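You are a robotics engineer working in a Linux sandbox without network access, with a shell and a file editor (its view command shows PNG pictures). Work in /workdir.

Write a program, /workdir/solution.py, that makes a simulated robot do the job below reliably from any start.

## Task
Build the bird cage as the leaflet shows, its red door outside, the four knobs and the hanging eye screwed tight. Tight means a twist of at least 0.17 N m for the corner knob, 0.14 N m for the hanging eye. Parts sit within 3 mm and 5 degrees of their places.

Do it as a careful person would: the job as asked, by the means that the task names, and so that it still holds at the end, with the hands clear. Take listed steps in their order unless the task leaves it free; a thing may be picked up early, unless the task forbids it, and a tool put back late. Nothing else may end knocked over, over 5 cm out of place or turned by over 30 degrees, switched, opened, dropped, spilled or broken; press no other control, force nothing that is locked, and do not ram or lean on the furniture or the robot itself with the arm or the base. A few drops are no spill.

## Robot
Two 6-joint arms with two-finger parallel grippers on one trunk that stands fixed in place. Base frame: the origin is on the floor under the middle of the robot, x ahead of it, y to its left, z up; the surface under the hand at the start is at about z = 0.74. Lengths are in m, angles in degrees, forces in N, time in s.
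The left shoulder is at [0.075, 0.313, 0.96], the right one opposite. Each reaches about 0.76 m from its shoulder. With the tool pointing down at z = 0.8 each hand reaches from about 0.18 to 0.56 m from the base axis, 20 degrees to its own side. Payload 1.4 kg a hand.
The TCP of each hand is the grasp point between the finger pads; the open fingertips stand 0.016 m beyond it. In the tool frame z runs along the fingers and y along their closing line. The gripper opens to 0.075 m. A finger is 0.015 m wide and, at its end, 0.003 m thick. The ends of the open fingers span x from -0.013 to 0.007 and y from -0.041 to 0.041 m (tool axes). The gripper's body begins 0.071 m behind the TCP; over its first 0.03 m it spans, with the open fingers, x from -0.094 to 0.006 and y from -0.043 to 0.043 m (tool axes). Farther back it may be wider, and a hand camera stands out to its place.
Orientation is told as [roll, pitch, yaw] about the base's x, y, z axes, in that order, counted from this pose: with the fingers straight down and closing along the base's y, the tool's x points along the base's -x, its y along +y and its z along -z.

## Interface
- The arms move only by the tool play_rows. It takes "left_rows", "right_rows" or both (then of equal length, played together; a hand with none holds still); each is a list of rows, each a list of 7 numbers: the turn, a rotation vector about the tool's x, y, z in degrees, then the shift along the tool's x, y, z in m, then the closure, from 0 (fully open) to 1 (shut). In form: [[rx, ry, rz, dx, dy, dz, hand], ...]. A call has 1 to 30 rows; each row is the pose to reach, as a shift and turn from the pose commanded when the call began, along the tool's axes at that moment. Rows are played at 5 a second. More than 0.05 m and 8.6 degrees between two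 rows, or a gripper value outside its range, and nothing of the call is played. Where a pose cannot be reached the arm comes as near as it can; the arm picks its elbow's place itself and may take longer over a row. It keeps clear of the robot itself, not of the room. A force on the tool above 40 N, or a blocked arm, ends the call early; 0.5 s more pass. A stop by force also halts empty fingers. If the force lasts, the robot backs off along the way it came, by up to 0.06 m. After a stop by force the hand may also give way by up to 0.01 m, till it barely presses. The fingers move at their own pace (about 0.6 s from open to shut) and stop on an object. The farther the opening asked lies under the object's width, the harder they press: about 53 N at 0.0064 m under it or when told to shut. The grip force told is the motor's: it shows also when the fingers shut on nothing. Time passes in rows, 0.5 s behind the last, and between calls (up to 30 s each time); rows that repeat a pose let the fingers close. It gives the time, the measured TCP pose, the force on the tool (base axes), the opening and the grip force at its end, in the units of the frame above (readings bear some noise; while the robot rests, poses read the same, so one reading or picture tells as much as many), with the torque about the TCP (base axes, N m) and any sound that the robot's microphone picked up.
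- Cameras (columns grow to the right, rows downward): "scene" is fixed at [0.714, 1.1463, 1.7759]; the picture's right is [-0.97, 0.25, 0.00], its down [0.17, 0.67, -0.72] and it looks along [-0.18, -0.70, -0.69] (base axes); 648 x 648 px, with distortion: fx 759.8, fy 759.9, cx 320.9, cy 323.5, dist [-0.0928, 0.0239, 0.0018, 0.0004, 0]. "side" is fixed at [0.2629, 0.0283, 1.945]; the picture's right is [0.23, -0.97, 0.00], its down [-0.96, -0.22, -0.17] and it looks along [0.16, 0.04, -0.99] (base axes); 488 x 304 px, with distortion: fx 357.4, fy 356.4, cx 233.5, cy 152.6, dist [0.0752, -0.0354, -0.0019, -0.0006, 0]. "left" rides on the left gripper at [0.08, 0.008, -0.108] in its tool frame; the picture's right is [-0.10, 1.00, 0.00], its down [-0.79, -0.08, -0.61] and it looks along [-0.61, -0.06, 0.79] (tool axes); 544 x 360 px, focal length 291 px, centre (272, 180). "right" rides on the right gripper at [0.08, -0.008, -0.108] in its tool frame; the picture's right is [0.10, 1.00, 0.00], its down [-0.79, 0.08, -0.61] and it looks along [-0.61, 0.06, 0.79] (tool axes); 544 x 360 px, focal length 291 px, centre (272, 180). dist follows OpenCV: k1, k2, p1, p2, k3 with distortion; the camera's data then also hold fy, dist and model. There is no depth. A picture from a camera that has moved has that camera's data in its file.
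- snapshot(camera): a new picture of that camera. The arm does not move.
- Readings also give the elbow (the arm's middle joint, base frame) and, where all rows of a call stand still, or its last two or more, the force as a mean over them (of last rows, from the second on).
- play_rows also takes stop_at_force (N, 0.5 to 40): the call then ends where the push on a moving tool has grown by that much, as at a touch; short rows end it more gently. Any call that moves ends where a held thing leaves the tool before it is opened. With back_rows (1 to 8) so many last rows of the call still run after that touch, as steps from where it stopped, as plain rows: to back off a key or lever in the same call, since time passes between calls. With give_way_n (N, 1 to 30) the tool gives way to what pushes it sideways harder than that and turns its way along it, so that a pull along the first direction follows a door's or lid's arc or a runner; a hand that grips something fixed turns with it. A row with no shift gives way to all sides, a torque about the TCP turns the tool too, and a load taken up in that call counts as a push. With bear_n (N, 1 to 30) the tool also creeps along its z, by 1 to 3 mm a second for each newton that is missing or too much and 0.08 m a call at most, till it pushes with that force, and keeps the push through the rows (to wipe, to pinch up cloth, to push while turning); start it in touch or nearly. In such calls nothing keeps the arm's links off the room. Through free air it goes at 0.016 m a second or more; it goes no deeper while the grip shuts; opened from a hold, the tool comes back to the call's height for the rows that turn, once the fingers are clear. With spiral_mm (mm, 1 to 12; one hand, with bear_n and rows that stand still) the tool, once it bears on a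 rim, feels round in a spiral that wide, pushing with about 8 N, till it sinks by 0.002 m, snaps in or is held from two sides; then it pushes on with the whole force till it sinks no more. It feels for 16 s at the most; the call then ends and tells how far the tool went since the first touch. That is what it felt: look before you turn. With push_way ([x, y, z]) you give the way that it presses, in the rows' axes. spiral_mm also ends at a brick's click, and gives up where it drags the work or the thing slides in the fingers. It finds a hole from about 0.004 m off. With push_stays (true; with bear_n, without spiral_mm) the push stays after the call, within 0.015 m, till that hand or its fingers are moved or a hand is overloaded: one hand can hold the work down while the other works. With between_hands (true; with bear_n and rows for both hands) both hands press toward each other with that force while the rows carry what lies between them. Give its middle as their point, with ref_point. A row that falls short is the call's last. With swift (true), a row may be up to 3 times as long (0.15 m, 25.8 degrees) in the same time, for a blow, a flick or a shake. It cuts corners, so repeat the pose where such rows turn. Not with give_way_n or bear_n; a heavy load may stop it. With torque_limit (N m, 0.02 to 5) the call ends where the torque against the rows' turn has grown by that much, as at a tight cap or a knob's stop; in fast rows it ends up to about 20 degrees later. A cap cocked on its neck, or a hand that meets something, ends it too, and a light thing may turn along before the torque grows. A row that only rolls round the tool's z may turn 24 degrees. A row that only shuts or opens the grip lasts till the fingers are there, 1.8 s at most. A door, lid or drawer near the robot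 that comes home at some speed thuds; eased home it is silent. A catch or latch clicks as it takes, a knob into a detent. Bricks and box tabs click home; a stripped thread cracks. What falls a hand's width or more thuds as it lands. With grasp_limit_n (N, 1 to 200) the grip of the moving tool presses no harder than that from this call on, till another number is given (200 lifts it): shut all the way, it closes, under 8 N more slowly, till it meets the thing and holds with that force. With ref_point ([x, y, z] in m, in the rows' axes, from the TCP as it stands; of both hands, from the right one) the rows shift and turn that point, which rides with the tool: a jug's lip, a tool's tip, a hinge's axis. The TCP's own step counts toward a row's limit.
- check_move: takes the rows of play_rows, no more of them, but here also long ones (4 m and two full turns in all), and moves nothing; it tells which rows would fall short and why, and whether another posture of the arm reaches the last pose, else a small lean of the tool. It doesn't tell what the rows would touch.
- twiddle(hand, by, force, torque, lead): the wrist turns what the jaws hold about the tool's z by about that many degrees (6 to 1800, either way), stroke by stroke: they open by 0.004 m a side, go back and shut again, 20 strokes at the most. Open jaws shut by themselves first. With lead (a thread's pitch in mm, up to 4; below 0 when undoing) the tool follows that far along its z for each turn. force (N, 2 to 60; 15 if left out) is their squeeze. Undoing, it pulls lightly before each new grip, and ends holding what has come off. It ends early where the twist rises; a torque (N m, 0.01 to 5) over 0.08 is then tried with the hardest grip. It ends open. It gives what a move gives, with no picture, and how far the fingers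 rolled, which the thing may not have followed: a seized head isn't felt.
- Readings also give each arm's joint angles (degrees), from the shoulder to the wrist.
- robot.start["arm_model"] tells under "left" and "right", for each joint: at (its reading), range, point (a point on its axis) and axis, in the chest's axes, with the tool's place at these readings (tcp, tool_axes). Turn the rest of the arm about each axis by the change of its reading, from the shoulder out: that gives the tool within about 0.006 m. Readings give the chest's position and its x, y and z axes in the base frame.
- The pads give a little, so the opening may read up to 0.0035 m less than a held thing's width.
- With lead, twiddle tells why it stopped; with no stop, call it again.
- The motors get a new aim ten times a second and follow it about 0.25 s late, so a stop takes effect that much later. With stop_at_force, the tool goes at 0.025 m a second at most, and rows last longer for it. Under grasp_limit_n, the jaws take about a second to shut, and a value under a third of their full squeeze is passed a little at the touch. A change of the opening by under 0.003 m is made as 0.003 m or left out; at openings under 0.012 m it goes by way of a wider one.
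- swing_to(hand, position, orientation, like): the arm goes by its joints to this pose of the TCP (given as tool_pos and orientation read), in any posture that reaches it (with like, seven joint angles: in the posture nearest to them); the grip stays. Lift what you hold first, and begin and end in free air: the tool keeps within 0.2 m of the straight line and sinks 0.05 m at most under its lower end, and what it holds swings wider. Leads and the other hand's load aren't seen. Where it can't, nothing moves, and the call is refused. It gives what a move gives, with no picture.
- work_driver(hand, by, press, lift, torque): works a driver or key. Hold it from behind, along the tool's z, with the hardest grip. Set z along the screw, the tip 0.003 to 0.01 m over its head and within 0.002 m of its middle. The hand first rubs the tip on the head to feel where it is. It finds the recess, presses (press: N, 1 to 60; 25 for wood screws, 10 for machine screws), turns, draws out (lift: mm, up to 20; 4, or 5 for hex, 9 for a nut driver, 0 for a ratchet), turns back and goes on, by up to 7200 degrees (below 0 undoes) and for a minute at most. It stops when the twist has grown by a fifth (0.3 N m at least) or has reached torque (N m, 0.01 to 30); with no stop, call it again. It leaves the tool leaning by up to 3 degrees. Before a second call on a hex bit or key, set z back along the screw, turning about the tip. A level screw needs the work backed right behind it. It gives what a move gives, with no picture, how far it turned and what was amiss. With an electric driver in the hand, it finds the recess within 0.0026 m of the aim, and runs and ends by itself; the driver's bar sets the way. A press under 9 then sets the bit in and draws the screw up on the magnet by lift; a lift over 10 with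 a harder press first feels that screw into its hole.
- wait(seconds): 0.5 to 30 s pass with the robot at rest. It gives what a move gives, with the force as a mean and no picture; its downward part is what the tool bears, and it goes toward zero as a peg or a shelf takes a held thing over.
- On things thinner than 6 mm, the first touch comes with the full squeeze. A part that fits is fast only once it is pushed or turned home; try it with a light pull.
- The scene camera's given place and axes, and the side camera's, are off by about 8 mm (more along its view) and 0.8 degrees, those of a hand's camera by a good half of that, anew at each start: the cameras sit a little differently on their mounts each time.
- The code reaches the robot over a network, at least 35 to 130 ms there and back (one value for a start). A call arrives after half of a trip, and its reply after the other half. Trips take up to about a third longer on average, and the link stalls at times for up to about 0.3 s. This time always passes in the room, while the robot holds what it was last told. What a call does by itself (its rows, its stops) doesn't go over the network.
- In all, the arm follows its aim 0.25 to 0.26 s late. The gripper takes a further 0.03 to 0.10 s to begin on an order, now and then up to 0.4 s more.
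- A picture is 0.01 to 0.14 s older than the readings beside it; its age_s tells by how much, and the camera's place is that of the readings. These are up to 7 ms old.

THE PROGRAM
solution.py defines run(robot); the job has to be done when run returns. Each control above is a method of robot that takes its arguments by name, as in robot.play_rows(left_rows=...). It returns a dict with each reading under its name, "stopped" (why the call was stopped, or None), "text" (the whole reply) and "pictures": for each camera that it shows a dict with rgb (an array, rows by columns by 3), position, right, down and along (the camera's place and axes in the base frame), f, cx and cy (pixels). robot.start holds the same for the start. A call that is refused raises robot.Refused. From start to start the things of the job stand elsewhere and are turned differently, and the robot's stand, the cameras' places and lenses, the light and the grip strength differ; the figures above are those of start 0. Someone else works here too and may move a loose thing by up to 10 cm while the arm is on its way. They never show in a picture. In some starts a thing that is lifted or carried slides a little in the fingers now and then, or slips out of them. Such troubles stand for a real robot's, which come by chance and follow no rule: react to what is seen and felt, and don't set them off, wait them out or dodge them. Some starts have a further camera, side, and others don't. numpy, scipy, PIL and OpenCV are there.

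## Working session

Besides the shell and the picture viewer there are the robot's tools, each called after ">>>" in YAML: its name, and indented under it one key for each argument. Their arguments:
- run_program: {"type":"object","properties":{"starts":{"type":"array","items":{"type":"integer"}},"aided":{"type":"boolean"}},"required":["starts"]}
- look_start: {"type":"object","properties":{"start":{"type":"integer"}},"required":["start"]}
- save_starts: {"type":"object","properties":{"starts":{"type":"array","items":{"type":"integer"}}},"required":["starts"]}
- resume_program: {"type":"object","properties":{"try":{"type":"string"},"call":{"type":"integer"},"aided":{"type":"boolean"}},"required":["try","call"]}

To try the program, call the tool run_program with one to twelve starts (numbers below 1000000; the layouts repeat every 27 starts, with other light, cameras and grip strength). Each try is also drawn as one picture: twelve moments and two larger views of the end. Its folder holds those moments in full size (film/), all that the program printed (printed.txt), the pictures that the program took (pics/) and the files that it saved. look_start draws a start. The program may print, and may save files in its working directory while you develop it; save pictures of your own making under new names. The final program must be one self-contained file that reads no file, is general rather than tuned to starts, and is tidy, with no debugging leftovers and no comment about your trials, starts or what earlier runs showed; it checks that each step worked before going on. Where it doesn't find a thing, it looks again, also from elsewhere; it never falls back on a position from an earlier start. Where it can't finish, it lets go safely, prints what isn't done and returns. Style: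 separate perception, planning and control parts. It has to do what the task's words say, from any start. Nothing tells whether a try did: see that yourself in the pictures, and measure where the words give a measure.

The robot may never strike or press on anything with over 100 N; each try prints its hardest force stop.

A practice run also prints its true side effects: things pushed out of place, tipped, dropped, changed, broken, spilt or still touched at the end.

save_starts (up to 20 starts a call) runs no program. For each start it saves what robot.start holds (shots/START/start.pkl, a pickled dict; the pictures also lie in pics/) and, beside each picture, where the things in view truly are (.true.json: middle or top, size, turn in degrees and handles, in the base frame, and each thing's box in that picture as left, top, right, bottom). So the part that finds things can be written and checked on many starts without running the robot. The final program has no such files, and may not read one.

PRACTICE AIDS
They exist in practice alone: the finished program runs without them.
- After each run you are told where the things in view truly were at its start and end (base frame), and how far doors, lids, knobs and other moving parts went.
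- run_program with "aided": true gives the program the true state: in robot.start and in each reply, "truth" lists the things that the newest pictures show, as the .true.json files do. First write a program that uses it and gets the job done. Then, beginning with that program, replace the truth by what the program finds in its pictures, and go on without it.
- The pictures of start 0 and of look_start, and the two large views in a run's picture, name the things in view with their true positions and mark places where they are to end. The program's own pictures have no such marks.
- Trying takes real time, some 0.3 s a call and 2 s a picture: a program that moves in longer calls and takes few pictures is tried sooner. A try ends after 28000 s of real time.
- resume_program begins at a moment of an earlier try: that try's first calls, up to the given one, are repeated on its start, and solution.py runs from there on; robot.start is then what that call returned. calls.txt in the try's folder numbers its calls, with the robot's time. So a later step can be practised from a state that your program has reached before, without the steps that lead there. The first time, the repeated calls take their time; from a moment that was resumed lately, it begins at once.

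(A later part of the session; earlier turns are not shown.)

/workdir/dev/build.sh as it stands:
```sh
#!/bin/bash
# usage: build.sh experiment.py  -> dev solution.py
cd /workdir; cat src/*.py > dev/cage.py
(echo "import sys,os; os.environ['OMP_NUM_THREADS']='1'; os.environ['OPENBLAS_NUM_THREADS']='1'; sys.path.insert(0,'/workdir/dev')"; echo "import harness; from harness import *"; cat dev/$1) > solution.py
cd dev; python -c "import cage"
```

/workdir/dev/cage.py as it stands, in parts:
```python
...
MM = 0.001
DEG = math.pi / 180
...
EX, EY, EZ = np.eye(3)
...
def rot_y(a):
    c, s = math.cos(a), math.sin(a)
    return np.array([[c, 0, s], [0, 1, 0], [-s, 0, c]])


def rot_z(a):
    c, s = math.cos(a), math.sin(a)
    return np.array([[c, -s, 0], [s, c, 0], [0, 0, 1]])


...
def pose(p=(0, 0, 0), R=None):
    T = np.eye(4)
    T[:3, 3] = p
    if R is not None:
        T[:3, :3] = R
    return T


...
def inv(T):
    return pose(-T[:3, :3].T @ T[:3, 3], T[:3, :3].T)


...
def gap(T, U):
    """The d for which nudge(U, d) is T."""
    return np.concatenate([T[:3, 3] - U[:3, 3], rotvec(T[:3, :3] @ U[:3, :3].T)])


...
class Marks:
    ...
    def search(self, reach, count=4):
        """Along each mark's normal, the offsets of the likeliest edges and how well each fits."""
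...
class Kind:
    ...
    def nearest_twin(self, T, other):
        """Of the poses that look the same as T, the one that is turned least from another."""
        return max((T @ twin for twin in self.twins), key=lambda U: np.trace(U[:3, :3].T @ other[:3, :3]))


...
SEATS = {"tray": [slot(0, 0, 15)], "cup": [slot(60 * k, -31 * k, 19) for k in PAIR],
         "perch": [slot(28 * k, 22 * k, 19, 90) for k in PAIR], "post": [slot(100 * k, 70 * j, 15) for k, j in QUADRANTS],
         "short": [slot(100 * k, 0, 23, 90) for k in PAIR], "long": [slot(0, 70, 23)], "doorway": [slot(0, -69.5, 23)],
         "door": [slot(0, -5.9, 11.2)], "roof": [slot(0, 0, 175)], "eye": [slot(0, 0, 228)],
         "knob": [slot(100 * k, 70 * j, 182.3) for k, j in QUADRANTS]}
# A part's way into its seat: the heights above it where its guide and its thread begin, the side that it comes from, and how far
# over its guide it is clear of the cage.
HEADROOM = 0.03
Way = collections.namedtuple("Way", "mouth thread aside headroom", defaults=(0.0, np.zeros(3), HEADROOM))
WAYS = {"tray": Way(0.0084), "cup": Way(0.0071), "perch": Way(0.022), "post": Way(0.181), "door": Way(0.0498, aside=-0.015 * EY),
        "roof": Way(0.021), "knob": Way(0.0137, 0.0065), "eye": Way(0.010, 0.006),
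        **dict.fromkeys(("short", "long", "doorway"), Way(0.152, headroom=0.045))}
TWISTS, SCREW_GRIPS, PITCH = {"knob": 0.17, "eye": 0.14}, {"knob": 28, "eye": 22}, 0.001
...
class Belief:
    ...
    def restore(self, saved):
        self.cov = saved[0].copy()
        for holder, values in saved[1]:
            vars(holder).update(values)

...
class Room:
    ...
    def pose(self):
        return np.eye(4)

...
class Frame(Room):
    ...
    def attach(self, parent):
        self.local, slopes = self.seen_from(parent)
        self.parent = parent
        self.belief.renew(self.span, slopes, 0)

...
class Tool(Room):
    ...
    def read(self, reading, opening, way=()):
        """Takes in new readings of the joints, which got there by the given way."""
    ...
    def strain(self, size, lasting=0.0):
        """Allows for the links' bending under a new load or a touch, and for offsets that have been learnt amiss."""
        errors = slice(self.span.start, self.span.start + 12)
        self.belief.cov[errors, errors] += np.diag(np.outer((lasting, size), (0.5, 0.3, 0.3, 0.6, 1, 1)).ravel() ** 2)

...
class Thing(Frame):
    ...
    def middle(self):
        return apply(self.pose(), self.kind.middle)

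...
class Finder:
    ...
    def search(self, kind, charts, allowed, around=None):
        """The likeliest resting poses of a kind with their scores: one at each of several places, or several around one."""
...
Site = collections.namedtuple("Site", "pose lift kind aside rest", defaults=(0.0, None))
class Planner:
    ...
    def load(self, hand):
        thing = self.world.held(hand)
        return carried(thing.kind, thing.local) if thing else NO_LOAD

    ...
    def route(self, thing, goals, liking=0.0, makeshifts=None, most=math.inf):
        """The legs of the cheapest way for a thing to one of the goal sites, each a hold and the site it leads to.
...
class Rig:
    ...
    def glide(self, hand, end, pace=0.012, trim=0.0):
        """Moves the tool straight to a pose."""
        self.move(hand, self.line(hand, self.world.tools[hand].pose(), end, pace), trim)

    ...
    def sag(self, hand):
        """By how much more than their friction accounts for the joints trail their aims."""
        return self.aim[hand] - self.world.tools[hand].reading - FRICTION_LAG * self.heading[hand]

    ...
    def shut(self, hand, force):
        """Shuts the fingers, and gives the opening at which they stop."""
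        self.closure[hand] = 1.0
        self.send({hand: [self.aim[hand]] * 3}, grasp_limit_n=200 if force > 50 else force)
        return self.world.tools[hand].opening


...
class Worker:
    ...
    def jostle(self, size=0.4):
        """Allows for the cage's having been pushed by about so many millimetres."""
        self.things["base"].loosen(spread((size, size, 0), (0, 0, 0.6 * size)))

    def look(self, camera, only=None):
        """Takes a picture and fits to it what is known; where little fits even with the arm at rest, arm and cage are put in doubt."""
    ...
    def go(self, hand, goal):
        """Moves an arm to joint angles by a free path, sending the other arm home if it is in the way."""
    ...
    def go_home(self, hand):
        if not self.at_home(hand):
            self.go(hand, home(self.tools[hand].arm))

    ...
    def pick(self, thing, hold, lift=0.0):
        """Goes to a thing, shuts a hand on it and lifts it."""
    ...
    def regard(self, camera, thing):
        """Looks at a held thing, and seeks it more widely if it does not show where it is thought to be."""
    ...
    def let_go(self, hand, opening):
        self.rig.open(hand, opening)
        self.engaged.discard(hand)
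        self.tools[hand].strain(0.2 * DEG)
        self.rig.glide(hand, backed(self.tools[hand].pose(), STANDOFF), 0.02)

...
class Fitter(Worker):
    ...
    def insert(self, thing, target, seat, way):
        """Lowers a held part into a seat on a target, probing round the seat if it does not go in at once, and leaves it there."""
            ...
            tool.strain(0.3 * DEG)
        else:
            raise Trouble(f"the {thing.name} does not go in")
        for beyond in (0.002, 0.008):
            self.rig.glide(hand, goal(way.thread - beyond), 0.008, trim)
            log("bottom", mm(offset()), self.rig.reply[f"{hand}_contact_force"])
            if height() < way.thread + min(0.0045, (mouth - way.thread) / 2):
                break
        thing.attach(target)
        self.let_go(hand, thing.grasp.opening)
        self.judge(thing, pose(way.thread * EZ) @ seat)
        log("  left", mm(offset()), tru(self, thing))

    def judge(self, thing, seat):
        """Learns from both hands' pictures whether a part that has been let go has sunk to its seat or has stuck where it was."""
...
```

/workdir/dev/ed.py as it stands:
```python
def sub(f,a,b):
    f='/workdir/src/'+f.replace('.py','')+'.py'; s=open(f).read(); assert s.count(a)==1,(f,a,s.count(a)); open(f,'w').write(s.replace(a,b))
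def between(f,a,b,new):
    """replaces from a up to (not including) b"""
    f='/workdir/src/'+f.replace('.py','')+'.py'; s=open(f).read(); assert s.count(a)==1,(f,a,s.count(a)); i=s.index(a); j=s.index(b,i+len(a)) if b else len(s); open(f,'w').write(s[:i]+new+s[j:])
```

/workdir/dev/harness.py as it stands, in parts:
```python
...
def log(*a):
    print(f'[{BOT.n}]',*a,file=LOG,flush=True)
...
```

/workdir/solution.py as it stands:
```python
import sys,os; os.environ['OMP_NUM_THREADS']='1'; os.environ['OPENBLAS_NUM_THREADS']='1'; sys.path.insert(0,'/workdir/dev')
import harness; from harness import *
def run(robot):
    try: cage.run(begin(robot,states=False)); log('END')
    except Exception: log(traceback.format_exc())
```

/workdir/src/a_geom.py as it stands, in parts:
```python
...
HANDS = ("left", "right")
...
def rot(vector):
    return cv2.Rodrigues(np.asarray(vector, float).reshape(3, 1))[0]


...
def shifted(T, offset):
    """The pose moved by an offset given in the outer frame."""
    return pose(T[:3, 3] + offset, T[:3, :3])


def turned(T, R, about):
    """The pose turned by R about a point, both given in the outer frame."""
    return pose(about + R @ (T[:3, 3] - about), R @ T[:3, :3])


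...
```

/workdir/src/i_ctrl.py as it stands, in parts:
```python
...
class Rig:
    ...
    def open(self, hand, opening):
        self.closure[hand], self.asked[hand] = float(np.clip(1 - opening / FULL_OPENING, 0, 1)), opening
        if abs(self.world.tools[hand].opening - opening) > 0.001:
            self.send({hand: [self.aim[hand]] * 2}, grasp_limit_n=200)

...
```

```bash
cd /workdir/runs; python - <<'E'
import glob,re
for r in ['047_start278','047_start274','047_start271','046_start261','047_start277']:
    L=[l.rstrip() for l in open(r+'/log.txt') if not l.startswith('    see')]
    a=max(i for i,l in enumerate(L) if ('route doorway' if r[-3:]!='277' else 'route short 2') in l); b=next(i for i in range(a,len(L)) if 'CHECKPOINT doorway' in L[i] or 'CHECKPOINT short 2' in L[i])
    k=max(i for i in range(a,b) if 'hover' in L[i])
    print('==',r,L[a][:100])
    for l in L[k:b]:
        if any(w in l for w in('seen','POSTS','down','stage','bottom','left [')) : print('  ',l[:120])
E
cat ../src/i_ctrl.py
```

```text
== 047_start278 [549] route doorway 8.4 l[0,0,104]p91>air r[0,0,144]p60>seat
   [580]   seen [1.3 -3.0 166.0 | -0.4 -0.5 0.4]
   [581] down [0.9 -0.8 144.3 | -0.1 -0.0 0.1]
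   [583]   seen [0.9 -0.4 144.3 | 0.1 0.1 0.2]
   [584] POSTS [0, 1, -1, 4] -109.0
   [584] stage 138 [0.8 0.7 136.8 | 0.3 0.0 -0.1]
   [585] POSTS [0, 1, 0, 4] -109.0
   [585] stage 122 [0.6 -0.7 120.6 | 0.2 -0.0 -0.1]
   [586] POSTS [0, 1, 5, 4] -109.0
   [586] bottom [-1.2 0.1 -0.3 | 0.3 0.3 0.0] [0.1, -0.2, 1.2]
   [588]   seen [-0.0 -0.6 -0.4 | 0.3 -0.1 -0.2]
   [592]   left [-0.1 -0.5 -0.1 | 0.1 -0.0 -0.1] ERR [-0.6  0.7  0.6] tilt e0.1 t0 yaw e-0.1 t0 true [  0.4 -74.9  98. ]
== 047_start274 [579] route doorway 7.9 l[0,0,104]p75>air r[0,0,144]p45>seat
   [611]   seen [2.2 -2.7 163.5 | -0.5 -0.3 0.4]
   [612] down [-0.0 -0.3 146.4 | 0.2 -0.1 -0.2]
   [614]   seen [-0.2 0.2 146.4 | 0.3 0.0 0.2]
   [615] stage 138 [-0.7 -0.5 139.2 | 0.2 0.1 0.1]
   [616] POSTS [-1, 2, 1, -1] -108.0
   [616] stage 122 [0.7 -0.3 124.7 | 0.2 -0.1 -0.1]
   [617] POSTS [-1, 2, 4, -1] -108.0
   [617] bottom [-0.5 -1.0 -0.3 | 0.0 0.1 -0.2] [-0.2, -0.1, 2.3]
   [619]   seen [-2.5 -1.3 0.1 | -0.0 0.8 -0.1]
   [623]   left [-0.4 -0.9 -0.0 | 0.2 0.0 -0.1] ERR [0.2 1.1 0.7] tilt e0.2 t0 yaw e-0.1 t-1 true [ -0.6 -75.9  98. ]
== 047_start271 [586] route doorway 7.5 l[0,0,104]p59>air r[0,0,144]p45>seat
   [619]   seen [1.1 -2.1 162.9 | -0.3 -0.3 0.2]
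   [620] down [1.6 -0.4 144.8 | -0.0 -0.2 -0.0]
   [622]   seen [1.5 -0.2 144.6 | 0.1 -0.2 -0.1]
   [623] stage 138 [0.8 -0.5 138.8 | 0.1 -0.1 -0.0]
   [624] stage 122 [0.5 -0.5 123.2 | 0.0 -0.1 -0.0]
   [625] POSTS [-1, 1, 4, 2] 71.0
   [625] bottom [0.4 -0.5 -0.2 | -0.1 0.0 -0.1] [-0.2, 0.1, 1.8]
   [627]   seen [0.6 -1.4 -0.1 | -0.2 -0.0 -0.1]
   [631]   left [0.2 -1.1 -0.1 | 0.1 0.1 -0.1] ERR [0.8 0.4 0.6] tilt e0.1 t0 yaw e-0.1 t-1 true [ -0.5 -75.3  98. ]
== 046_start261 [603] route doorway 7.8 l[0,0,104]p106>air r[0,0,144]p60>seat
   [635]   seen [1.4 -0.1 167.8 | -0.1 0.0 0.2]
   [636] POSTS [-1, -2, 0, 0] -108.0
   [636] down [0.6 -0.0 146.3 | 0.2 -0.1 -0.0]
   [638]   seen [0.5 -0.5 146.6 | -0.0 0.1 0.2]
   [639] stage 138 [-0.2 0.4 138.3 | 0.1 0.3 -0.2]
   [640] POSTS [-1, -2, 2, 0] -108.0
   [640] stage 122 [-0.0 -0.4 121.1 | 0.1 0.2 -0.1]
   [641] POSTS [-1, -2, 5, 0] -108.0
   [641] bottom [-1.3 1.2 -0.3 | 0.5 0.5 -0.2] [-0.9, -1.6, 3.1]
   [643]   seen [-1.2 -0.1 -0.1 | 0.3 0.4 -0.4]
   [647]   left [-0.3 0.1 -0.0 | 0.0 -0.0 -0.4] ERR [1.4 1.2 0.7] tilt e0.0 t0 yaw e-0.4 t-1 true [ -1.8 -75.3  98. ]
== 047_start277 [541] route short 2 13.2 l[0,0,144]p105>air r[0,0,104]p68>air l[0,0,144]p60>seat
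   [575]   seen [-2.2 -3.8 160.6 | -1.1 0.6 0.0]
   [576] down [-0.2 0.7 145.1 | -0.0 0.1 0.2]
   [578]   seen [0.6 0.1 145.2 | -0.1 0.0 0.1]
   [579] stage 138 [0.7 0.1 137.7 | 0.1 -0.1 0.1]
   [580] stage 122 [0.8 0.3 122.2 | 0.2 -0.2 0.1]
   [581] POSTS [0, 3, -3, 6] -110.0
   [581] bottom [0.9 1.0 1.1 | 0.4 -0.3 0.2] [-0.1, -0.1, 1.1]
   [583]   seen [1.3 0.8 1.6 | 0.4 -0.2 -0.2]
   [587]   left [0.9 0.3 -0.2 | 0.0 0.2 -0.4] ERR [-0.4 -1.5  0.5] tilt e0.2 t0 yaw e-0.4 t0 true [101.5   1.8  98. ]


# ---------------------------------------------------------------------------- control

FRICTION_LAG = np.array([0.22, 0.5, 0.4, 0.25, 0.33, 0.28]) * DEG
MEETING = "it would meet the robot"


def eased(count):
    """Shares of a way for so many rows, starting and ending slowly."""
    share = np.arange(1, count + 1) / count
    return share * share * (3 - 2 * share)


def ramped(count):
    """Shares of a way for so many rows, even but for the first and the last."""
    steps = np.minimum(np.minimum(np.arange(count), np.arange(count)[::-1]) + 1, 2.5)
    return np.cumsum(steps) / steps.sum()


def paced(start, end, pace):
    """Poses for rows along a straight line, at about pace metres a row."""
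    step = gap(end, start)
    length = max(np.linalg.norm(step[:3]), 0.3 * np.linalg.norm(step[3:]))
    return np.array([nudge(start, step * share) for share in eased(int(1.5 * length / pace) + 3)])


def strides(poses):
    """The shifts and the angles from each pose to the next."""
    steps = np.array([gap(U, T) for T, U in zip(poses, poses[1:])])
    return np.linalg.norm(steps[:, :3], axis=1), np.linalg.norm(steps[:, 3:], axis=1)


def resampled(start, rows, times):
    """Rows at broken numbers, counted from a start."""
    return np.column_stack([np.interp(times, np.arange(len(column)), column) for column in np.vstack([start, rows]).T])


class Rig:
    """Drives the robot's arms to true joint angles, and keeps the world's tools up to date."""

    def __init__(self, robot, world):
        self.robot, self.world = robot, world
        self.nominal = {hand: Kinematics(hand) for hand in HANDS}
        self.aim, self.anchored, self.heading = {}, {}, {hand: np.zeros(6) for hand in HANDS}
        self.closure = {hand: max(1 - robot.start[f"{hand}_opening"] / FULL_OPENING, 0.0) for hand in HANDS}
        self.asked = {hand: FULL_OPENING for hand in HANDS}
        self.note(robot.start)

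    def note(self, reply, ways=None):
        self.reply = {name: value for name, value in reply.items() if name != "pictures"}
        for hand, tool in self.world.tools.items():
            R = Rotation.from_euler("xyz", reply[f"{hand}_orientation"], degrees=True).as_matrix() @ TOOL_DOWN
            reading = self.nominal[hand].inverse(pose(reply[f"{hand}_tool_pos"], R))
            if np.isnan(reading).any():
                reading = np.delete(reply[f"{hand}_joint angles"], 2) * DEG
            tool.read(reading, reply[f"{hand}_opening"], (ways or {}).get(hand, ()))

    def snapshot(self, camera):
        return self.world.take(camera, self.robot.snapshot(camera=camera)["pictures"][camera])

    def rest(self):
        self.note(self.robot.wait(seconds=0.5))

    def anchor(self, hand):
        """Makes the pose that is commanded a known one: that at which the hand stands."""
        self.aim[hand], self.anchored[hand] = self.world.tools[hand].reading, True
        T = self.nominal[hand].forward(self.aim[hand])
        angles = Rotation.from_matrix(T[:3, :3] @ TOOL_DOWN).as_euler("xyz", degrees=True)
        try:
            self.note(self.robot.swing_to(hand=hand, position=T[:3, 3].tolist(), orientation=angles.tolist()))
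        except self.robot.Refused:
            pass

    def send(self, aims, ways=None, **options):
        """Plays one call of rows through joint readings, given by hand; tells why it was stopped, if it was."""
        for hand, q in aims.items():
            steps = inv(self.nominal[hand].forward(self.aim[hand])) @ self.nominal[hand].forward(np.array(q))
            options[f"{hand}_rows"] = [[*(rotvec(step[:3, :3]) / DEG).tolist(), *step[:3, 3].tolist(), float(self.closure[hand])]
                                       for step in steps]
        try:
            reply = self.robot.play_rows(**options)
        except self.robot.Refused as refusal:
            self.anchored |= {hand: False for hand in aims}
            return str(refusal)
        self.note(reply, ways)
        stopped = reply["stopped"]
        for hand, q in aims.items():
            reading = self.world.tools[hand].reading
            self.aim[hand] = reading if reply["stopped"] else q[-1]
            if any(name.startswith(f"{hand} hand out of reach") for name in reply):
                self.anchored[hand] = False
                if travel(reading, self.aim[hand]) > 0.02:
                    self.anchor(hand)
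                    stopped = MEETING
        return stopped

    def lead(self, hand, q, trim):
        """For rows of true joint angles, what the joints are to read and the aims that lead them there against their friction."""
        tool = self.world.tools[hand]
        headings, lashes = [self.heading[hand]], [tool.lash]
        for step in np.diff(np.vstack([tool.joints(), q]), axis=0):
            headings.append(np.clip(headings[-1] + step / (0.2 * DEG), -1, 1))
            lashes.append(np.clip(lashes[-1] + step / (0.3 * DEG), -1, 1))
        readings, self.heading[hand] = tool.readings_at(q, np.array(lashes[1:])), headings[-1]
        return readings, np.clip(readings + FRICTION_LAG * headings[1:] + trim, LIMITS[:, 0] + 0.2 * DEG, LIMITS[:, 1] - 0.2 * DEG)

    def cuts(self, hand, aims):
        """Into how many rows each step from one aim to the next has to be cut."""
        shifts, angles = strides(self.nominal[hand].forward(np.vstack([self.aim[hand], aims])))
        return np.ceil(np.maximum(shifts / 0.046, angles / (8.2 * DEG)) + 1e-6)

    def follow(self, rows, trim=0.0, pause=0, **options):
        """Goes through rows of true joint angles, given by hand, after some rows of pause; tells why it was stopped, if it was."""
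        if np.isnan(list(rows.values())).any():
            raise Trouble(f"the {' or '.join(rows)} arm cannot reach")
        led = {hand: self.lead(hand, q, trim) for hand, q in rows.items()}
        cuts = np.max([self.cuts(hand, aims) for hand, (_, aims) in led.items()], 0)
        times = np.concatenate([np.zeros(pause)] + [k + np.arange(1, count + 1) / count for k, count in enumerate(cuts)])
        led = {hand: (resampled(self.world.tools[hand].reading, ways, times), resampled(self.aim[hand], aims, times))
               for hand, (ways, aims) in led.items()}
        for first in range(0, len(times), 30):
            ways, aims = ({hand: pair[k][first:first + 30] for hand, pair in led.items()} for k in (0, 1))
            stopped = self.send(aims, ways, **options)
            if stopped:
                self.heading |= {hand: np.zeros(6) for hand in rows}
                return stopped
        return None

    def rows(self, hand, corners, pace):
        """Joint angles for rows along straight legs in joint space, at about pace metres a row."""
        arm, rows = self.world.tools[hand].arm, []
        for a, b in zip(corners, corners[1:]):
            shifts, angles = strides(arm.forward(np.linspace(a, b, 9)))
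            length = max(8 * shifts.max(), 0.3 * 8 * angles.max(), 0.35 * np.abs(b - a).max())
            rows.append(a + (b - a) * eased(int(1.5 * length / pace) + 3)[:, None])
        return np.vstack(rows + [corners[-1:]])

    def line(self, hand, start, end, pace):
        """Joint angles for rows along a straight line of the tool."""
        return self.world.tools[hand].arm.inverse(paced(start, end, pace))

    def bear(self, holds, start, end, pace):
        """Moves a thing that both hands hold from one pose to another."""
        way = paced(start, end, pace)
        stopped = self.follow({hand: self.world.tools[hand].arm.inverse(way @ grasp.tool) for hand, grasp in holds})
        if stopped:
            raise Trouble(f"the arms were stopped: {stopped}")

    def move(self, hand, q, trim=0.0):
        stopped = self.follow({hand: q}, trim)
        if stopped:
            raise (Barred if stopped == MEETING else Trouble)(f"the {hand} arm was stopped: {stopped}")

    def travel(self, hand, corners):
        """Goes along a path through free air, or back along it if it is barred."""
        tool = self.world.tools[hand]
        if not self.anchored[hand] or np.abs(self.aim[hand] - tool.reading).max() > 2 * DEG and not self.world.held(hand):
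            log("ANCHOR", hand, (self.aim[hand] - tool.reading) / DEG)
            self.anchor(hand)
        rows = self.rows(hand, corners, 0.036)
        try:
            self.move(hand, rows)
        except Barred:
            self.move(hand, rows[travel(rows, tool.joints()).argmin()::-1])
            raise

    def glide(self, hand, end, pace=0.012, trim=0.0):
        """Moves the tool straight to a pose."""
        self.move(hand, self.line(hand, self.world.tools[hand].pose(), end, pace), trim)

    def swoop(self, hand, top, hover, end, trim):
        """Comes straight from one pose through a second to a third, each joint moving, so that its lag repeats."""
        arm = self.world.tools[hand].arm
        q, stroke = self.line(hand, top, end, 0.006), arm.inverse(hover) - arm.inverse(top)
        way = np.where(stroke > -0.3 * DEG, 1, -1)
        share = np.linalg.norm(arm.forward(q)[:, :3, 3] - top[:3, 3], axis=1) / np.linalg.norm(gap(hover, top)[:3])
        q -= np.outer(np.maximum(1 - share / 0.8, 0), way * np.maximum(2.2 * FRICTION_LAG + 0.2 * DEG - way * stroke, 0))
        back = self.line(hand, self.world.tools[hand].pose(), arm.forward(q[0]), 0.014)
        self.move(hand, np.vstack([back, q[:1], q]), trim)

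    def miss(self, hand, T, most=0.01):
        """By how much the joints fall short of those for the pose T, as far as that amounts to a given distance."""
        tool = self.world.tools[hand]
        return (tool.arm.inverse(T) - tool.joints()) * most / max(most, np.linalg.norm(gap(T, tool.pose())[:3]))

    def sag(self, hand):
        """By how much more than their friction accounts for the joints trail their aims."""
        return self.aim[hand] - self.world.tools[hand].reading - FRICTION_LAG * self.heading[hand]

    def stroke(self, hand, opening, force, poses, trim, **options):
        """Opens or shuts the fingers and then takes the tool through poses; tells why it was stopped, if it was."""
        self.closure[hand] = max(1 - opening / FULL_OPENING, 0.0)
        return self.follow({hand: self.world.tools[hand].arm.inverse(np.array(poses))}, trim, 2, grasp_limit_n=force, **options)

    def open(self, hand, opening):
        self.closure[hand], self.asked[hand] = float(np.clip(1 - opening / FULL_OPENING, 0, 1)), opening
        if abs(self.world.tools[hand].opening - opening) > 0.001:
            self.send({hand: [self.aim[hand]] * 2}, grasp_limit_n=200)

    def shut(self, hand, force):
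        """Shuts the fingers, and gives the opening at which they stop."""
        self.closure[hand] = 1.0
        self.send({hand: [self.aim[hand]] * 3}, grasp_limit_n=200 if force > 50 else force)
        return self.world.tools[hand].opening
```

```bash
cd /workdir/runs; grep -n "def tru" -A22 ../dev/harness.py | cut -c1-220; python - <<'E'
import glob,re,numpy as np
np.set_printoptions(precision=2,suppress=True,linewidth=200)
def v(l): return np.array([float(x) for x in re.search(r'\[([-\d. |]+\|[-\d. ]+)\]',l).group(1).replace('|','').split()])
for name in ('short 1','short 2','long','doorway'):
  rows=[]
  for r in sorted(glob.glob('04[4-7]_*')):
    try: L=[l.rstrip() for l in open(r+'/log.txt') if not l.startswith('    see')]
    except: continue
    b=[i for i,l in enumerate(L) if 'CHECKPOINT '+name in l]
    if not b or (name=='doorway' and len(b)<2): continue
    b=b[-1]
    try:
      k=max(i for i in range(b) if 'stage 122' in L[i]); seg=L[k:b]
      bo=[l for l in seg if 'bottom' in l][0]; se=[l for l in seg if 'seen' in l][0]; le=[l for l in seg if 'left [' in l][0]
      err=[float(x) for x in re.search(r'ERR \[([^\]]+)\]',le).group(1).split()]; tr=[float(x) for x in re.search(r'true \[([^\]]+)\]',le).group(1).split()]
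    except Exception as e: continue
    rows.append([*v(L[k])[[0,1,3,5]],*v(bo)[[0,1,3,5]],*v(se)[[0,1,3,5]],*v(le)[[0,1,3,5]],*err[:2],*tr[:2]])
  R=np.array(rows); print(name,len(R))
  for n,s in (('122',slice(0,4)),('bot',slice(4,8)),('seen',slice(8,12)),('left',slice(12,16)),('err,true',slice(16,20))): print('  ',n,R[:,s].mean(0),R[:,s].std(0))
E
```

```text
89:def tru(w,thing):
90-    """estimate and truth of a thing's middle in the base's frame (mm), with tilt and yaw"""
91-    t=BOT.truth
92-    if not t: return ''
93-    t=t['things'] if isinstance(t,dict) else t
94-    for o in t:
95-        if NAMES.get(o['name'])=='base': TRUE['base']=o
96-    b=TRUE.get('base'); kind=thing.name.split()[0]
97-    c=[o for o in t if NAMES.get(o['name'])==kind]
98-    if not b or not c: return 'TRUTH?'
99-    o=min(c,key=lambda o:np.linalg.norm(o['centre']-thing.middle()))
100-    B=w.things['base'].pose(); yb=b['yaw']*DEG; yb+=round(wrap(yaw_of(B)-yb)/math.pi)*math.pi
101-    rel=rot_z(-yb)@(np.array(o['centre'])-b['centre'])+(0,0,.098)
102-    L=inv(B)@thing.pose(); est=apply(L,thing.kind.middle)
103-    per=2*math.pi/len(thing.kind.twins)
104-    return f"ERR {np.round((est-rel)*1e3,1)} tilt e{tilt_of(L)/DEG:.1f} t{o['tilt']} yaw e{wrap(yaw_of(L),math.pi/2)/DEG:.1f} t{wrap(o['yaw']*DEG-yb,math.pi/2)/DEG:.0f} true {np.round(rel*1e3,1)}"
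105-
106-SEEN={}
107-def moved(b,r):
108-    """logs things that the truth shows at a new place"""
109-    t=r.get('truth')
110-    if not t: return
111-    t=t['things'] if isinstance(t,dict) else t
short 1 23
   122 [-0.23 -0.23  0.    0.07] [0.48 0.62 0.16 0.1 ]
   bot [-0.12  0.69  0.32  0.09] [0.5  0.61 0.18 0.08]
   seen [0.2  0.7  0.32 0.18] [0.46 0.52 0.22 0.24]
   left [ 0.07  0.32 -0.1   0.07] [0.3  0.22 0.12 0.25]
   err,true [ -0.73   0.27 -99.08   0.17] [0.49 0.79 0.59 0.86]
short 2 23
   122 [-0.02 -0.06  0.08  0.05] [0.55 0.5  0.13 0.12]
   bot [-0.05  0.69  0.35  0.03] [0.67 0.7  0.19 0.13]
   seen [0.21 0.5  0.33 0.07] [0.83 0.93 0.4  0.27]
   left [ 0.16  0.18 -0.07  0.07] [0.55 0.26 0.21 0.26]
   err,true [ -0.17   0.1  100.2    0.17] [0.6  0.71 1.13 0.79]
long 23
   122 [-0.01 -0.17  0.03  0.03] [0.41 0.49 0.16 0.09]
   bot [0.06 0.59 0.19 0.13] [0.49 0.7  0.2  0.1 ]
   seen [ 0.5   0.67  0.26 -0.04] [0.51 0.72 0.21 0.16]
   left [ 0.2   0.5  -0.15 -0.1 ] [0.42 0.51 0.18 0.18]
   err,true [-0.55  0.42  0.82 70.27] [0.53 0.42 0.67 0.53]
doorway 23
   122 [ 0.11 -0.19  0.04  0.02] [0.4  0.47 0.1  0.15]
   bot [-0.72  0.13  0.17 -0.01] [0.63 0.64 0.15 0.14]
   seen [-0.83 -0.54  0.   -0.09] [0.92 0.54 0.25 0.18]
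   left [-0.22 -0.38  0.07 -0.01] [0.33 0.33 0.14 0.18]
   err,true [ -0.07   0.92  -0.14 -75.29] [0.74 0.5  0.71 0.73]
```

```bash
cd /workdir; python - <<'E'
import json,glob
f=glob.glob('shots/0/pics/*side*.true.json')+glob.glob('shots/0/pics/*scene*.true.json')
t=json.load(open(f[0])); t=t['things'] if isinstance(t,dict) else t
for o in t: print({k:v for k,v in o.items() if k in('name','size','centre')})
E
cd runs; python - <<'E'
import glob,re,numpy as np,collections
for B in ('044','045','046','047'):
  out=collections.defaultdict(list)
  for r in sorted(glob.glob(B+'_*')):
    try: L=[l.rstrip() for l in open(r+'/log.txt') if not l.startswith('    see')]
    except: continue
    n=0
    for l in L:
        if 'hover' in l: n+=1
        m=re.search(r'CHECKPOINT (\w+)',l)
        if m and m.group(1)!='over':
            if n: out[m.group(1)].append(n)
            n=0
  print(B,' '.join(f'{k}:{np.mean(v):.2f}/{max(v)}' for k,v in out.items()))
E
```

```text
{'name': 'cage base', 'centre': [0.56, 0.186, 0.838], 'size': [0.23, 0.17, 0.196]}
{'name': 'cage floor insert', 'centre': [0.395, -0.085, 0.753], 'size': [0.178, 0.118, 0.026]}
{'name': 'short cage panel', 'centre': [0.45, 0.43, 0.823], 'size': [0.126, 0.006, 0.151]}
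{'name': 'short cage panel', 'centre': [0.51, 0.43, 0.823], 'size': [0.126, 0.006, 0.151]}
{'name': 'doorway cage panel', 'centre': [0.565, 0.43, 0.823], 'size': [0.186, 0.016, 0.151]}
{'name': 'long cage panel', 'centre': [0.63, 0.43, 0.823], 'size': [0.186, 0.006, 0.151]}
{'name': 'cage door', 'centre': [0.57, 0.566, 0.753], 'size': [0.052, 0.024, 0.066]}
{'name': 'corner post', 'centre': [0.38, 0.515, 0.828], 'size': [0.02, 0.02, 0.16]}
{'name': 'corner post', 'centre': [0.38, 0.458, 0.828], 'size': [0.02, 0.02, 0.16]}
{'name': 'corner post', 'centre': [0.38, 0.401, 0.828], 'size': [0.02, 0.02, 0.16]}
{'name': 'corner post', 'centre': [0.38, 0.344, 0.828], 'size': [0.02, 0.02, 0.16]}
{'name': 'perch', 'centre': [0.43, 0.578, 0.787], 'size': [0.06, 0.012, 0.079]}
{'name': 'seed cup', 'centre': [0.476, -0.306, 0.755], 'size': [0.032, 0.032, 0.03]}
{'name': 'perch', 'centre': [0.51, 0.578, 0.787], 'size': [0.06, 0.012, 0.079]}
{'name': 'seed cup', 'centre': [0.376, -0.309, 0.755], 'size': [0.032, 0.032, 0.03]}
{'name': 'cage roof', 'centre': [0.565, -0.113, 0.771], 'size': [0.23, 0.17, 0.063]}
044 tray:6.73/60 cup:1.18/4 perch:1.82/5 post:1.22/5 short:1.20/3 long:1.40/5 doorway:1.00/1 door:1.00/1 roof:1.00/1 knob:2.41/12 eye:7.12/26
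045 tray:1.75/3 cup:1.08/3 perch:1.58/5 post:1.08/3 short:1.00/1 long:1.18/2 doorway:1.10/2 door:1.22/3 roof:1.25/3 knob:1.34/6 eye:4.38/10
046 tray:1.58/4 cup:1.17/4 perch:1.45/7 post:1.07/2 short:1.14/2 long:1.00/1 doorway:1.09/2 door:1.00/1 roof:1.10/2 knob:1.48/6 eye:4.40/10
047 tray:2.92/16 cup:1.00/1 perch:1.54/8 post:1.08/3 short:1.08/2 long:1.08/2 doorway:1.08/2 door:1.08/2 roof:1.08/2 knob:1.67/18 eye:4.40/18
```

```bash
cd /workdir/runs; python - <<'E'
import glob,re,numpy as np,collections
for r in sorted(glob.glob('04[67]_*')):
    L=open(r+'/log.txt').read().split('\n')
    k=[i for i,l in enumerate(L) if 'CHECKPOINT roof' in l]
    if not k: continue
    pre=[l for l in L[:k[-1]] if 'POSTS' in l][-1:]
    V=[eval(l.split('POSTS')[1].split(']')[0]+']') for l in pre+[l for l in L[k[-1]:] if 'POSTS' in l]]
    V=np.array([v for v in V if None not in v]); j=np.abs(V.mean(0)).argmax()
    if abs(V[:,j].mean())>2.8: print(r,j,V[:,j].tolist())
E
python - <<'E'
import json,glob
f=glob.glob('/workdir/shots/0/pics/*side*.true.json')
t=json.load(open(f[0])); t=t['things'] if isinstance(t,dict) else t
print(t[7])
E
```

```text
046_start261 2 [5, 6, 5, 6, 5, 6, 5, 6, 5, 5, 5, 4, 5]
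046_start263 2 [4, 4, 3, 4, 4, 3, 4, 3, 4, 3, 4, 4]
047_start271 2 [3, 4, 4, 4, 3, 3, 3, 3, 3, 3, 3, 3, 2, 3, 2]
047_start272 1 [4, 4, 3, 3, 3, 3, 4, 3, 4, 3, 4, 3, 4, 3, 4, 3, 4, 3, 4, 4]
047_start274 2 [4, 4, 4, 4, 5, 5, 4, 5, 5, 5, 4, 4, 4, 4, 5, 4, 4]
047_start277 3 [5, 4, 5, 5, 5, 5, 4, 4, 4, 5, 5, 4, 5, 4, 4]
047_start278 3 [4, 3, 4, 3, 4, 3, 3, 3, 3, 3, 3, 3, 3, 3, 4, 3, 4]
047_start279 3 [3, 3, 3, 3, 4, 4, 3, 3, 3, 3, 3, 3, 3, 3, 3]
{'name': 'corner post', 'centre': [0.38, 0.515, 0.828], 'size': [0.02, 0.02, 0.16], 'yaw': -90.0, 'tilt': 0, 'foot_top_z': [0.748, 0.908], 'box': [75, 133, 103, 150]}
```

```bash
cd /workdir/runs; grep -n "CHECKPOINT" 047_start278/log.txt | sed -n '18,34p' | cut -c1-80; ls ../dev/x*.py; cat ../dev/xres.py 2>/dev/null | head -20
```

```text
399:[340] CHECKPOINT post 1 832s 1059r 152c 348M 268m
410:[353] CHECKPOINT over 858s 1074r 152c 348M 268m
448:[373] CHECKPOINT post 2 899s 1107r 156c 348M 268m
459:[386] CHECKPOINT over 928s 1122r 156c 348M 268m
500:[405] CHECKPOINT post 3 961s 1150r 160c 348M 268m
511:[417] CHECKPOINT over 987s 1164r 161c 348M 268m
550:[436] CHECKPOINT post 4 1019s 1192r 164c 348M 268m
561:[449] CHECKPOINT over 1048s 1207r 165c 348M 268m
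595:[467] CHECKPOINT short 1 1077s 1234r 169c 348M 268m
606:[481] CHECKPOINT over 1112s 1252r 170c 348M 268m
643:[500] CHECKPOINT short 2 1149s 1285r 174c 348M 268m
655:[517] CHECKPOINT doorway 1185s 1306r 176c 348M 268m
666:[530] CHECKPOINT over 1217s 1323r 177c 348M 268m
700:[549] CHECKPOINT long 1253s 1359r 180c 348M 268m
717:[573] CHECKPOINT over 1313s 1391r 184c 348M 268m
753:[592] CHECKPOINT doorway 1349s 1427r 188c 348M 268m
770:[622] CHECKPOINT over 1430s 1473r 191c 348M 269m
../dev/x1.py
../dev/x10.py
../dev/x2.py
../dev/x3.py
../dev/x4.py
../dev/x5.py
../dev/x6.py
../dev/x7.py
../dev/x8.py
../dev/x9.py
../dev/xdoor.py
../dev/xfull.py
../dev/xsurvey.py
```

```bash
cd /workdir/dev; cat > xpost.py <<'E'
def run(robot):
    w=restore(robot,'047_start278',573); th=w.things['doorway']; base=w.things['base']; hand=th.parent.hand; tool=w.tools[hand]
    seat=SEATS['doorway'][0]
    class Done(Exception): pass
    def P(): return [harness.POSTS.get(k) for k in((0,0),(0,1),(1,0),(1,1))]
    def hook(hand,opening):
        local=inv(tool.pose())@th.pose(); trim=0.8*w.rig.sag(hand); c=pose(0.075*EZ); B=base.pose()
        def mv(dx=0,dy=0,dz=0,ry=0,rz=0):
            w.rig.glide(hand,B@seat@c@pose(np.array([dx,dy,dz])*MM,rot_y(ry*DEG)@rot_z(rz*DEG))@inv(c)@inv(local),0.004,trim)
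            return P(),mm(gap(inv(B)@tool.pose()@local,seat))
        print('start',P())
        for name,act in (('x+3',dict(dx=3,dz=1)),('x-3',dict(dx=-3,dz=1)),('ry+3',dict(ry=3,dz=3)),('ry-3',dict(ry=-3,dz=3))):
            for dy in (-2,2):
                a=mv(dy=dy,dz=2); b=mv(dy=dy/2,dz=2); c_=mv(dy=dy/2,**act); w.rig.open(hand,opening); d=P(); mv(); w.rig.shut(hand,53)
                print(name,dy,'pushed',*a,'half',*b,'act',*c_,'open',d,'shut',P())
        w.rig.open(hand,opening); w.look('scene'); raise Done
    w.let_go=hook
    try: w.insert(th,base,seat,WAYS['doorway'])
    except Done: pass
E
./build.sh xpost.py
```

```text
(no output)
```

>>> resume_program:
  try: "047_start278"
  call: 573
  aided: true

```text
start 278: the program ran to its end; ended at 1423 s after 65 calls; force stops 0; side effects: none; picture: runs/048_start278/film.png
truly, at the start (base frame, m): cage base middle [0.501, 0.132, 0.838], turned -147.0 degrees; cage floor insert middle [0.33, -0.139, 0.753], turned -86.0 degrees; short cage panel middle [0.4, 0.38, 0.823], turned -90.0 degrees; short cage panel middle [0.46, 0.38, 0.823], turned -90.0 degrees; doorway cage panel middle [0.515, 0.38, 0.823], turned -90.0 degrees; long cage panel middle [0.58, 0.38, 0.823], turned -90.0 degrees; cage door middle [0.31, 0.6, 0.745], turned 180.0 degrees; corner post middle [0.33, 0.465, 0.828], turned -90.0 degrees; corner post middle [0.33, 0.408, 0.828], turned -90.0 degrees; corner post middle [0.33, 0.351, 0.828], turned -90.0 degrees; corner post middle [0.33, 0.294, 0.828], turned -90.0 degrees; perch middle [0.38, 0.528, 0.787], turned -90.0 degrees; seed cup middle [0.484, -0.362, 0.755], turned -1.0 degrees; perch middle [0.46, 0.528, 0.787], turned -90.0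 degrees; seed cup middle [0.297, -0.313, 0.755], turned 91.0 degrees; cage roof middle [0.539, -0.169, 0.771], turned 177.0 degrees
truly, at the end (base frame, m): cage base middle [0.4, -0.002, 0.838], turned -108.0 degrees; cage floor insert middle [0.4, -0.001, 0.768], turned 72.0 degrees; short cage panel middle [0.431, 0.094, 0.838], turned 161.0 degrees; short cage panel middle [0.369, -0.098, 0.838], turned 162.0 degrees; doorway cage panel middle [0.329, 0.021, 0.838], turned -108.0 degrees; long cage panel middle [0.467, -0.024, 0.838], turned -108.0 degrees; cage door middle [0.31, 0.6, 0.745], turned 180.0 degrees; corner post middle [0.364, 0.116, 0.835], turned 164.0 degrees; corner post middle [0.302, -0.076, 0.835], turned 162.0 degrees; corner post middle [0.498, 0.071, 0.835], turned 163.0 degrees; corner post middle [0.436, -0.119, 0.835], turned -105.0 degrees; perch middle [0.412, -0.035, 0.798], turned 161.0 degrees; seed cup middle [0.448, 0.047, 0.774], turned 28.0 degrees; perch middle [0.387, 0.032, 0.798], turned 162.0 degrees; seed cup middle [0.352, -0.049, 0.774], turned 167.0 degrees; cage roof middle [0.581, -0.229, 0.771], turned 169.0 degrees
start [0, 1, -1, 4]
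x+3 -2 pushed [0, 1, 0, 4] [0.9 -0.7 -0.1 | -0.0 -0.1 -0.3] half [0, 1, 0, 4] [1.1 -0.2 0.1 | 0.0 -0.1 -0.3] act [0, 1, 1, 4] [2.6 -0.0 0.3 | 0.1 0.0 -0.1] open [0, 1, 1, 4] shut [0, 1, 0, 4]
x+3 2 pushed [0, 1, 1, 4] [-0.1 0.9 0.7 | -0.0 0.0 0.3] half [0, 1, 1, 4] [-0.3 1.1 1.2 | -0.1 0.0 -0.0] act [0, 1, 1, 4] [-0.9 0.2 1.6 | -0.0 0.4 0.4] open [0, 1, 1, 4] shut [1, 1, -1, 4]
x-3 -2 pushed [1, 1, -1, 4] [1.4 -0.1 1.8 | 0.3 -0.1 -0.2] half [0, 1, 1, 4] [1.4 -1.2 1.4 | 0.0 -0.1 -0.1] act [1, 1, 1, 4] [-1.0 -1.2 0.1 | -0.1 -0.1 -0.0] open [1, 1, 1, 4] shut [1, 1, 0, 4]
x-3 2 pushed [1, 1, -5, 4] [-2.1 0.2 2.5 | -0.3 0.4 0.6] half [1, 1, -4, 4] [-2.1 0.5 3.0 | -0.1 0.4 0.3] act [1, 1, -5, 4] [-3.1 0.4 2.4 | -0.1 0.3 0.3] open [1, 1, -5, 4] shut [1, 1, -5, 4]
ry+3 -2 pushed [1, 1, -1, 4] [2.0 -1.2 -0.0 | 0.1 -0.1 -0.0] half [1, 1, -1, 4] [1.9 -1.0 1.1 | 0.0 -0.2 -0.2] act [-1, 1, 0, 3] [-3.5 -1.6 1.8 | -0.0 2.6 0.4] open [0, 1, 0, 3] shut [5, 1, -5, 3]
ry+3 2 pushed [5, 1, -5, 3] [-0.2 1.2 1.3 | -0.1 0.0 0.4] half [5, 1, -5, 3] [-0.3 0.6 1.4 | -0.2 0.0 0.3] act [0, 1, 0, 3] [-5.9 -0.5 2.4 | -0.1 3.1 0.6] open [0, 1, 0, 3] shut [3, 1, -3, 3]
ry-3 -2 pushed [3, 1, -1, 3] [-1.3 -1.5 1.7 | -0.1 0.3 0.1] half [3, 1, 0, 3] [-0.1 -1.7 1.7 | -0.1 0.1 0.1] act [0, 1, 0, 3] [6.3 -1.4 2.9 | -0.1 -2.9 0.0] open [0, 1, 0, 3] shut [5, 1, -1, 3]
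ry-3 2 pushed [5, 1, -3, 3] [1.3 0.2 0.2 | -0.4 -0.2 0.2] half [5, 1, -4, 3] [0.8 -0.5 1.8 | -0.3 0.0 0.3] act [2, 1, 0, 3] [5.7 -0.8 3.7 | -0.4 -2.7 0.4] open [2, 1, 0, 3] shut [2, 1, 0, 3]
```

```bash
cd /workdir/dev; cat > /tmp/e.py <<'E'
from ed import *
sub('k_fit','''        thing.attach(target)
        self.let_go(hand, thing.grasp.opening)
        self.judge(''','''        rocked = turned(goal(0.003), rot(way.rock * target.pose()[:3, 1]), thing.middle())
        thing.attach(target)
        if way.rock:
            self.rig.glide(hand, rocked, 0.004, trim)
            self.jostle(2)
        self.let_go(hand, thing.grasp.opening)
        self.judge(''')
sub('e_kit','''# A part's way into its seat: the heights above it where its guide and its thread begin, the side that it comes from, and how far
# over its guide it is clear of the cage.''','''# A part's way into its seat: the heights above it where its guide and its thread begin, the side that it comes from, how far over
# its guide it is clear of the cage, and for a panel the turn in its plane that presses both its posts square before it is let go.''')
sub('e_kit','''"mouth thread aside headroom", defaults=(0.0, np.zeros(3), HEADROOM))''','''"mouth thread aside headroom rock", defaults=(0.0, np.zeros(3), HEADROOM, 0.0))''')
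sub('e_kit','''"eye": Way(0.010, 0.006),
        **dict.fromkeys(("short", "long", "doorway"), Way(0.152, headroom=0.045))}''','''"eye": Way(0.010, 0.006), "short": Way(0.152, headroom=0.045),
        **dict.fromkeys(("long", "doorway"), Way(0.152, headroom=0.045, rock=3 * DEG))}''')
E
PYTHONPATH=. python /tmp/e.py; grep -n "def turned" -A4 ../src/a_geom.py
cat > xpost.py <<'E'
def run(robot):
    w=restore(robot,'047_start278',573); th=w.things['doorway']; base=w.things['base']; hand=th.parent.hand; tool=w.tools[hand]
    seat=SEATS['doorway'][0]
    def P(): return [harness.POSTS.get(k) for k in((0,0),(0,1),(1,0),(1,1))]
    glide=w.rig.glide
    def g(hand,T,pace=.012,trim=0.):
        if pace==.004: print('before',P(),harness.TRUE['base']['centre'],harness.TRUE['base']['yaw'])
        glide(hand,T,pace,trim)
        if pace==.004: print('after',P(),harness.TRUE['base']['centre'],harness.TRUE['base']['yaw'])
    w.rig.glide=g
    w.insert(th,base,seat,WAYS['doorway']); print('end',P(),harness.TRUE['base']['centre'],tru(w,th)); w.rig.glide=glide
    for name in ('long','doorway','long'):
        th=w.things[name]; th.attach(w.world.room)
        site=Site(shifted(th.pose(),0*EZ),.06,'seat')
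        hold=w.planner.route(th,[site],most=8)[0][0]
        w.pick(th,hold,.06); hand=hold.hand
        s=th.kind.nearest_twin(SEATS[name][0],inv(base.pose())@th.pose())
        goal=lambda z,dy=0: base.pose()@pose((0,dy*MM,z))@s@inv(th.local)
        trim=.8*w.rig.sag(hand)
        glide(hand,goal(-.002,2 if name=='long' else -2),.008,trim)
        for c in HANDS: w.regard(c,th)
        print(name,'down',P())
        rocked=turned(goal(.003),rot(3*DEG*base.pose()[:3,1]),th.middle()); th.attach(base); g(hand,rocked,.004,trim); w.jostle(2)
        w.let_go(hand,th.grasp.opening); w.judge(th,s); print('end',P(),harness.TRUE['base']['centre'],tru(w,th)); w.go_home(hand)
E
./build.sh xpost.py
```

```text
88:def turned(T, R, about):
89-    """The pose turned by R about a point, both given in the outer frame."""
90-    return pose(about + R @ (T[:3, 3] - about), R @ T[:3, :3])
91-
92-
```

>>> resume_program:
  try: "047_start278"
  call: 573
  aided: true

```text
start 278: the program ran to its end; ended at 1447 s after 70 calls; force stops 0; side effects: none; picture: runs/049_start278/film.png
truly, at the start (base frame, m): cage base middle [0.501, 0.132, 0.838], turned -147.0 degrees; cage floor insert middle [0.33, -0.139, 0.753], turned -86.0 degrees; short cage panel middle [0.4, 0.38, 0.823], turned -90.0 degrees; short cage panel middle [0.46, 0.38, 0.823], turned -90.0 degrees; doorway cage panel middle [0.515, 0.38, 0.823], turned -90.0 degrees; long cage panel middle [0.58, 0.38, 0.823], turned -90.0 degrees; cage door middle [0.31, 0.6, 0.745], turned 180.0 degrees; corner post middle [0.33, 0.465, 0.828], turned -90.0 degrees; corner post middle [0.33, 0.408, 0.828], turned -90.0 degrees; corner post middle [0.33, 0.351, 0.828], turned -90.0 degrees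; corner post middle [0.33, 0.294, 0.828], turned -90.0 degrees; perch middle [0.38, 0.528, 0.787], turned -90.0 degrees; seed cup middle [0.484, -0.362, 0.755], turned -1.0 degrees; perch middle [0.46, 0.528, 0.787], turned -90.0 degrees; seed cup middle [0.297, -0.313, 0.755], turned 91.0 degrees; cage roof middle [0.539, -0.169, 0.771], turned 177.0 degrees
truly, at the end (base frame, m): cage base middle [0.399, -0.002, 0.838], turned -108.0 degrees; cage floor insert middle [0.399, -0.002, 0.768], turned 73.0 degrees; short cage panel middle [0.429, 0.093, 0.838], turned 162.0 degrees; short cage panel middle [0.368, -0.098, 0.838], turned 162.0 degrees; doorway cage panel middle [0.327, 0.022, 0.838], turned -108.0 degrees; long cage panel middle [0.465, -0.023, 0.838], turned -108.0 degrees; cage door middle [0.31, 0.6, 0.745], turned 180.0 degrees; corner post middle [0.362, 0.115, 0.835], turned 162.0 degrees; corner post middle [0.301, -0.076, 0.835], turned 167.0 degrees; corner post middle [0.496, 0.073, 0.835], turned 162.0 degrees; corner post middle [0.435, -0.119, 0.835], turned -108.0 degrees; perch middle [0.411, -0.035, 0.798], turned 162.0 degrees; seed cup middle [0.447, 0.047, 0.774], turned 29.0 degrees; perch middle [0.386, 0.031, 0.798], turned 162.0 degrees; seed cup middle [0.351, -0.05, 0.774], turned 167.0 degrees; cage roof middle [0.581, -0.229, 0.771], turned 169.0 degrees
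before [0, 1, 0, 4] [0.401, -0.001, 0.838] -109.0
after [0, 1, 0, 3] [0.399, -0.002, 0.838] -108.0
end [0, 1, 0, 3] [0.399, -0.002, 0.838] ERR [1.3 0.9 0.6] tilt e0.2 t0 yaw e0.0 t0 true [ -0.9 -74.9  98. ]
long down [0, 3, 0, -1]
before [0, 3, 0, -1] [0.399, -0.002, 0.838] -108.0
after [0, 0, 0, 0] [0.399, -0.002, 0.838] -108.0
end [0, 0, 0, 0] [0.399, -0.002, 0.838] ERR [1.  0.3 0.8] tilt e0.3 t0 yaw e0.3 t0 true [-0.7 70.2 98. ]
doorway down [1, 0, 5, 0]
before [1, 0, 5, 0] [0.399, -0.002, 0.838] -108.0
after [0, 0, 6, 0] [0.399, -0.002, 0.838] -108.0
end [0, 0, 6, 0] [0.399, -0.002, 0.838] ERR [1.2 1.3 0.5] tilt e0.6 t0 yaw e-0.2 t0 true [ -0.6 -75.9  98. ]
long down [0, 1, 5, 0]
before [0, 1, 5, 0] [0.399, -0.002, 0.838] -108.0
after [0, 0, 5, 0] [0.399, -0.002, 0.838] -108.0
end [0, 0, 5, 0] [0.399, -0.002, 0.838] ERR [0.5 0.1 0.6] tilt e0.4 t0 yaw e-0.1 t0 true [-0.4 69.3 98. ]
```

```bash
cd /workdir/dev; cat > xpost.py <<'E'
def run(robot):
    w=restore(robot,'047_start278',573); th=w.things['doorway']; base=w.things['base']; hand=th.parent.hand; tool=w.tools[hand]
    seat=SEATS['doorway'][0]; grasp=th.grasp
    class Done(Exception): pass
    def P(): return [harness.POSTS.get(k) for k in((0,0),(1,0))]
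    def hook(hand,opening):
        trim=0.8*w.rig.sag(hand); c=pose(0.075*EZ); local=inv(tool.pose())@th.pose()
        def mv(dx=0,dy=0,dz=0,ry=0,rz=0):
            w.rig.glide(hand,base.pose()@seat@c@pose(np.array([dx,dy,dz])*MM,rot_y(ry*DEG)@rot_z(rz*DEG))@inv(c)@inv(local),0.004,trim)
            return P()
        for name,acts in (('+3',[3]),('-3+3',[-3,3]),('+5',[5]),('+3-3',[3,-3]),('-5',[-5])):
            for dy in (-1.2,-1.8,1.2):
                w.rig.open(hand,opening); mv(dz=15); w.jostle(2); tool.strain(.3*DEG)
                for cam in HANDS: w.look(cam)
                mv(); w.rig.shut(hand,53); mv(dz=20,dy=dy); a=mv(dy=dy,dz=-2); b0=harness.TRUE['base']['centre']
                r=[mv(dy=dy,dz=3,ry=x) for x in acts]; w.rig.open(hand,opening)
                print(name,dy,'down',a,'rock',r,'open',P(),'cage',np.round((np.array(harness.TRUE['base']['centre'])-b0)*1e3))
        w.look('scene'); raise Done
    w.let_go=hook
    try: w.insert(th,base,seat,WAYS['doorway']._replace(rock=0))
    except Done: pass
E
./build.sh xpost.py
```

```text
(no output)
```

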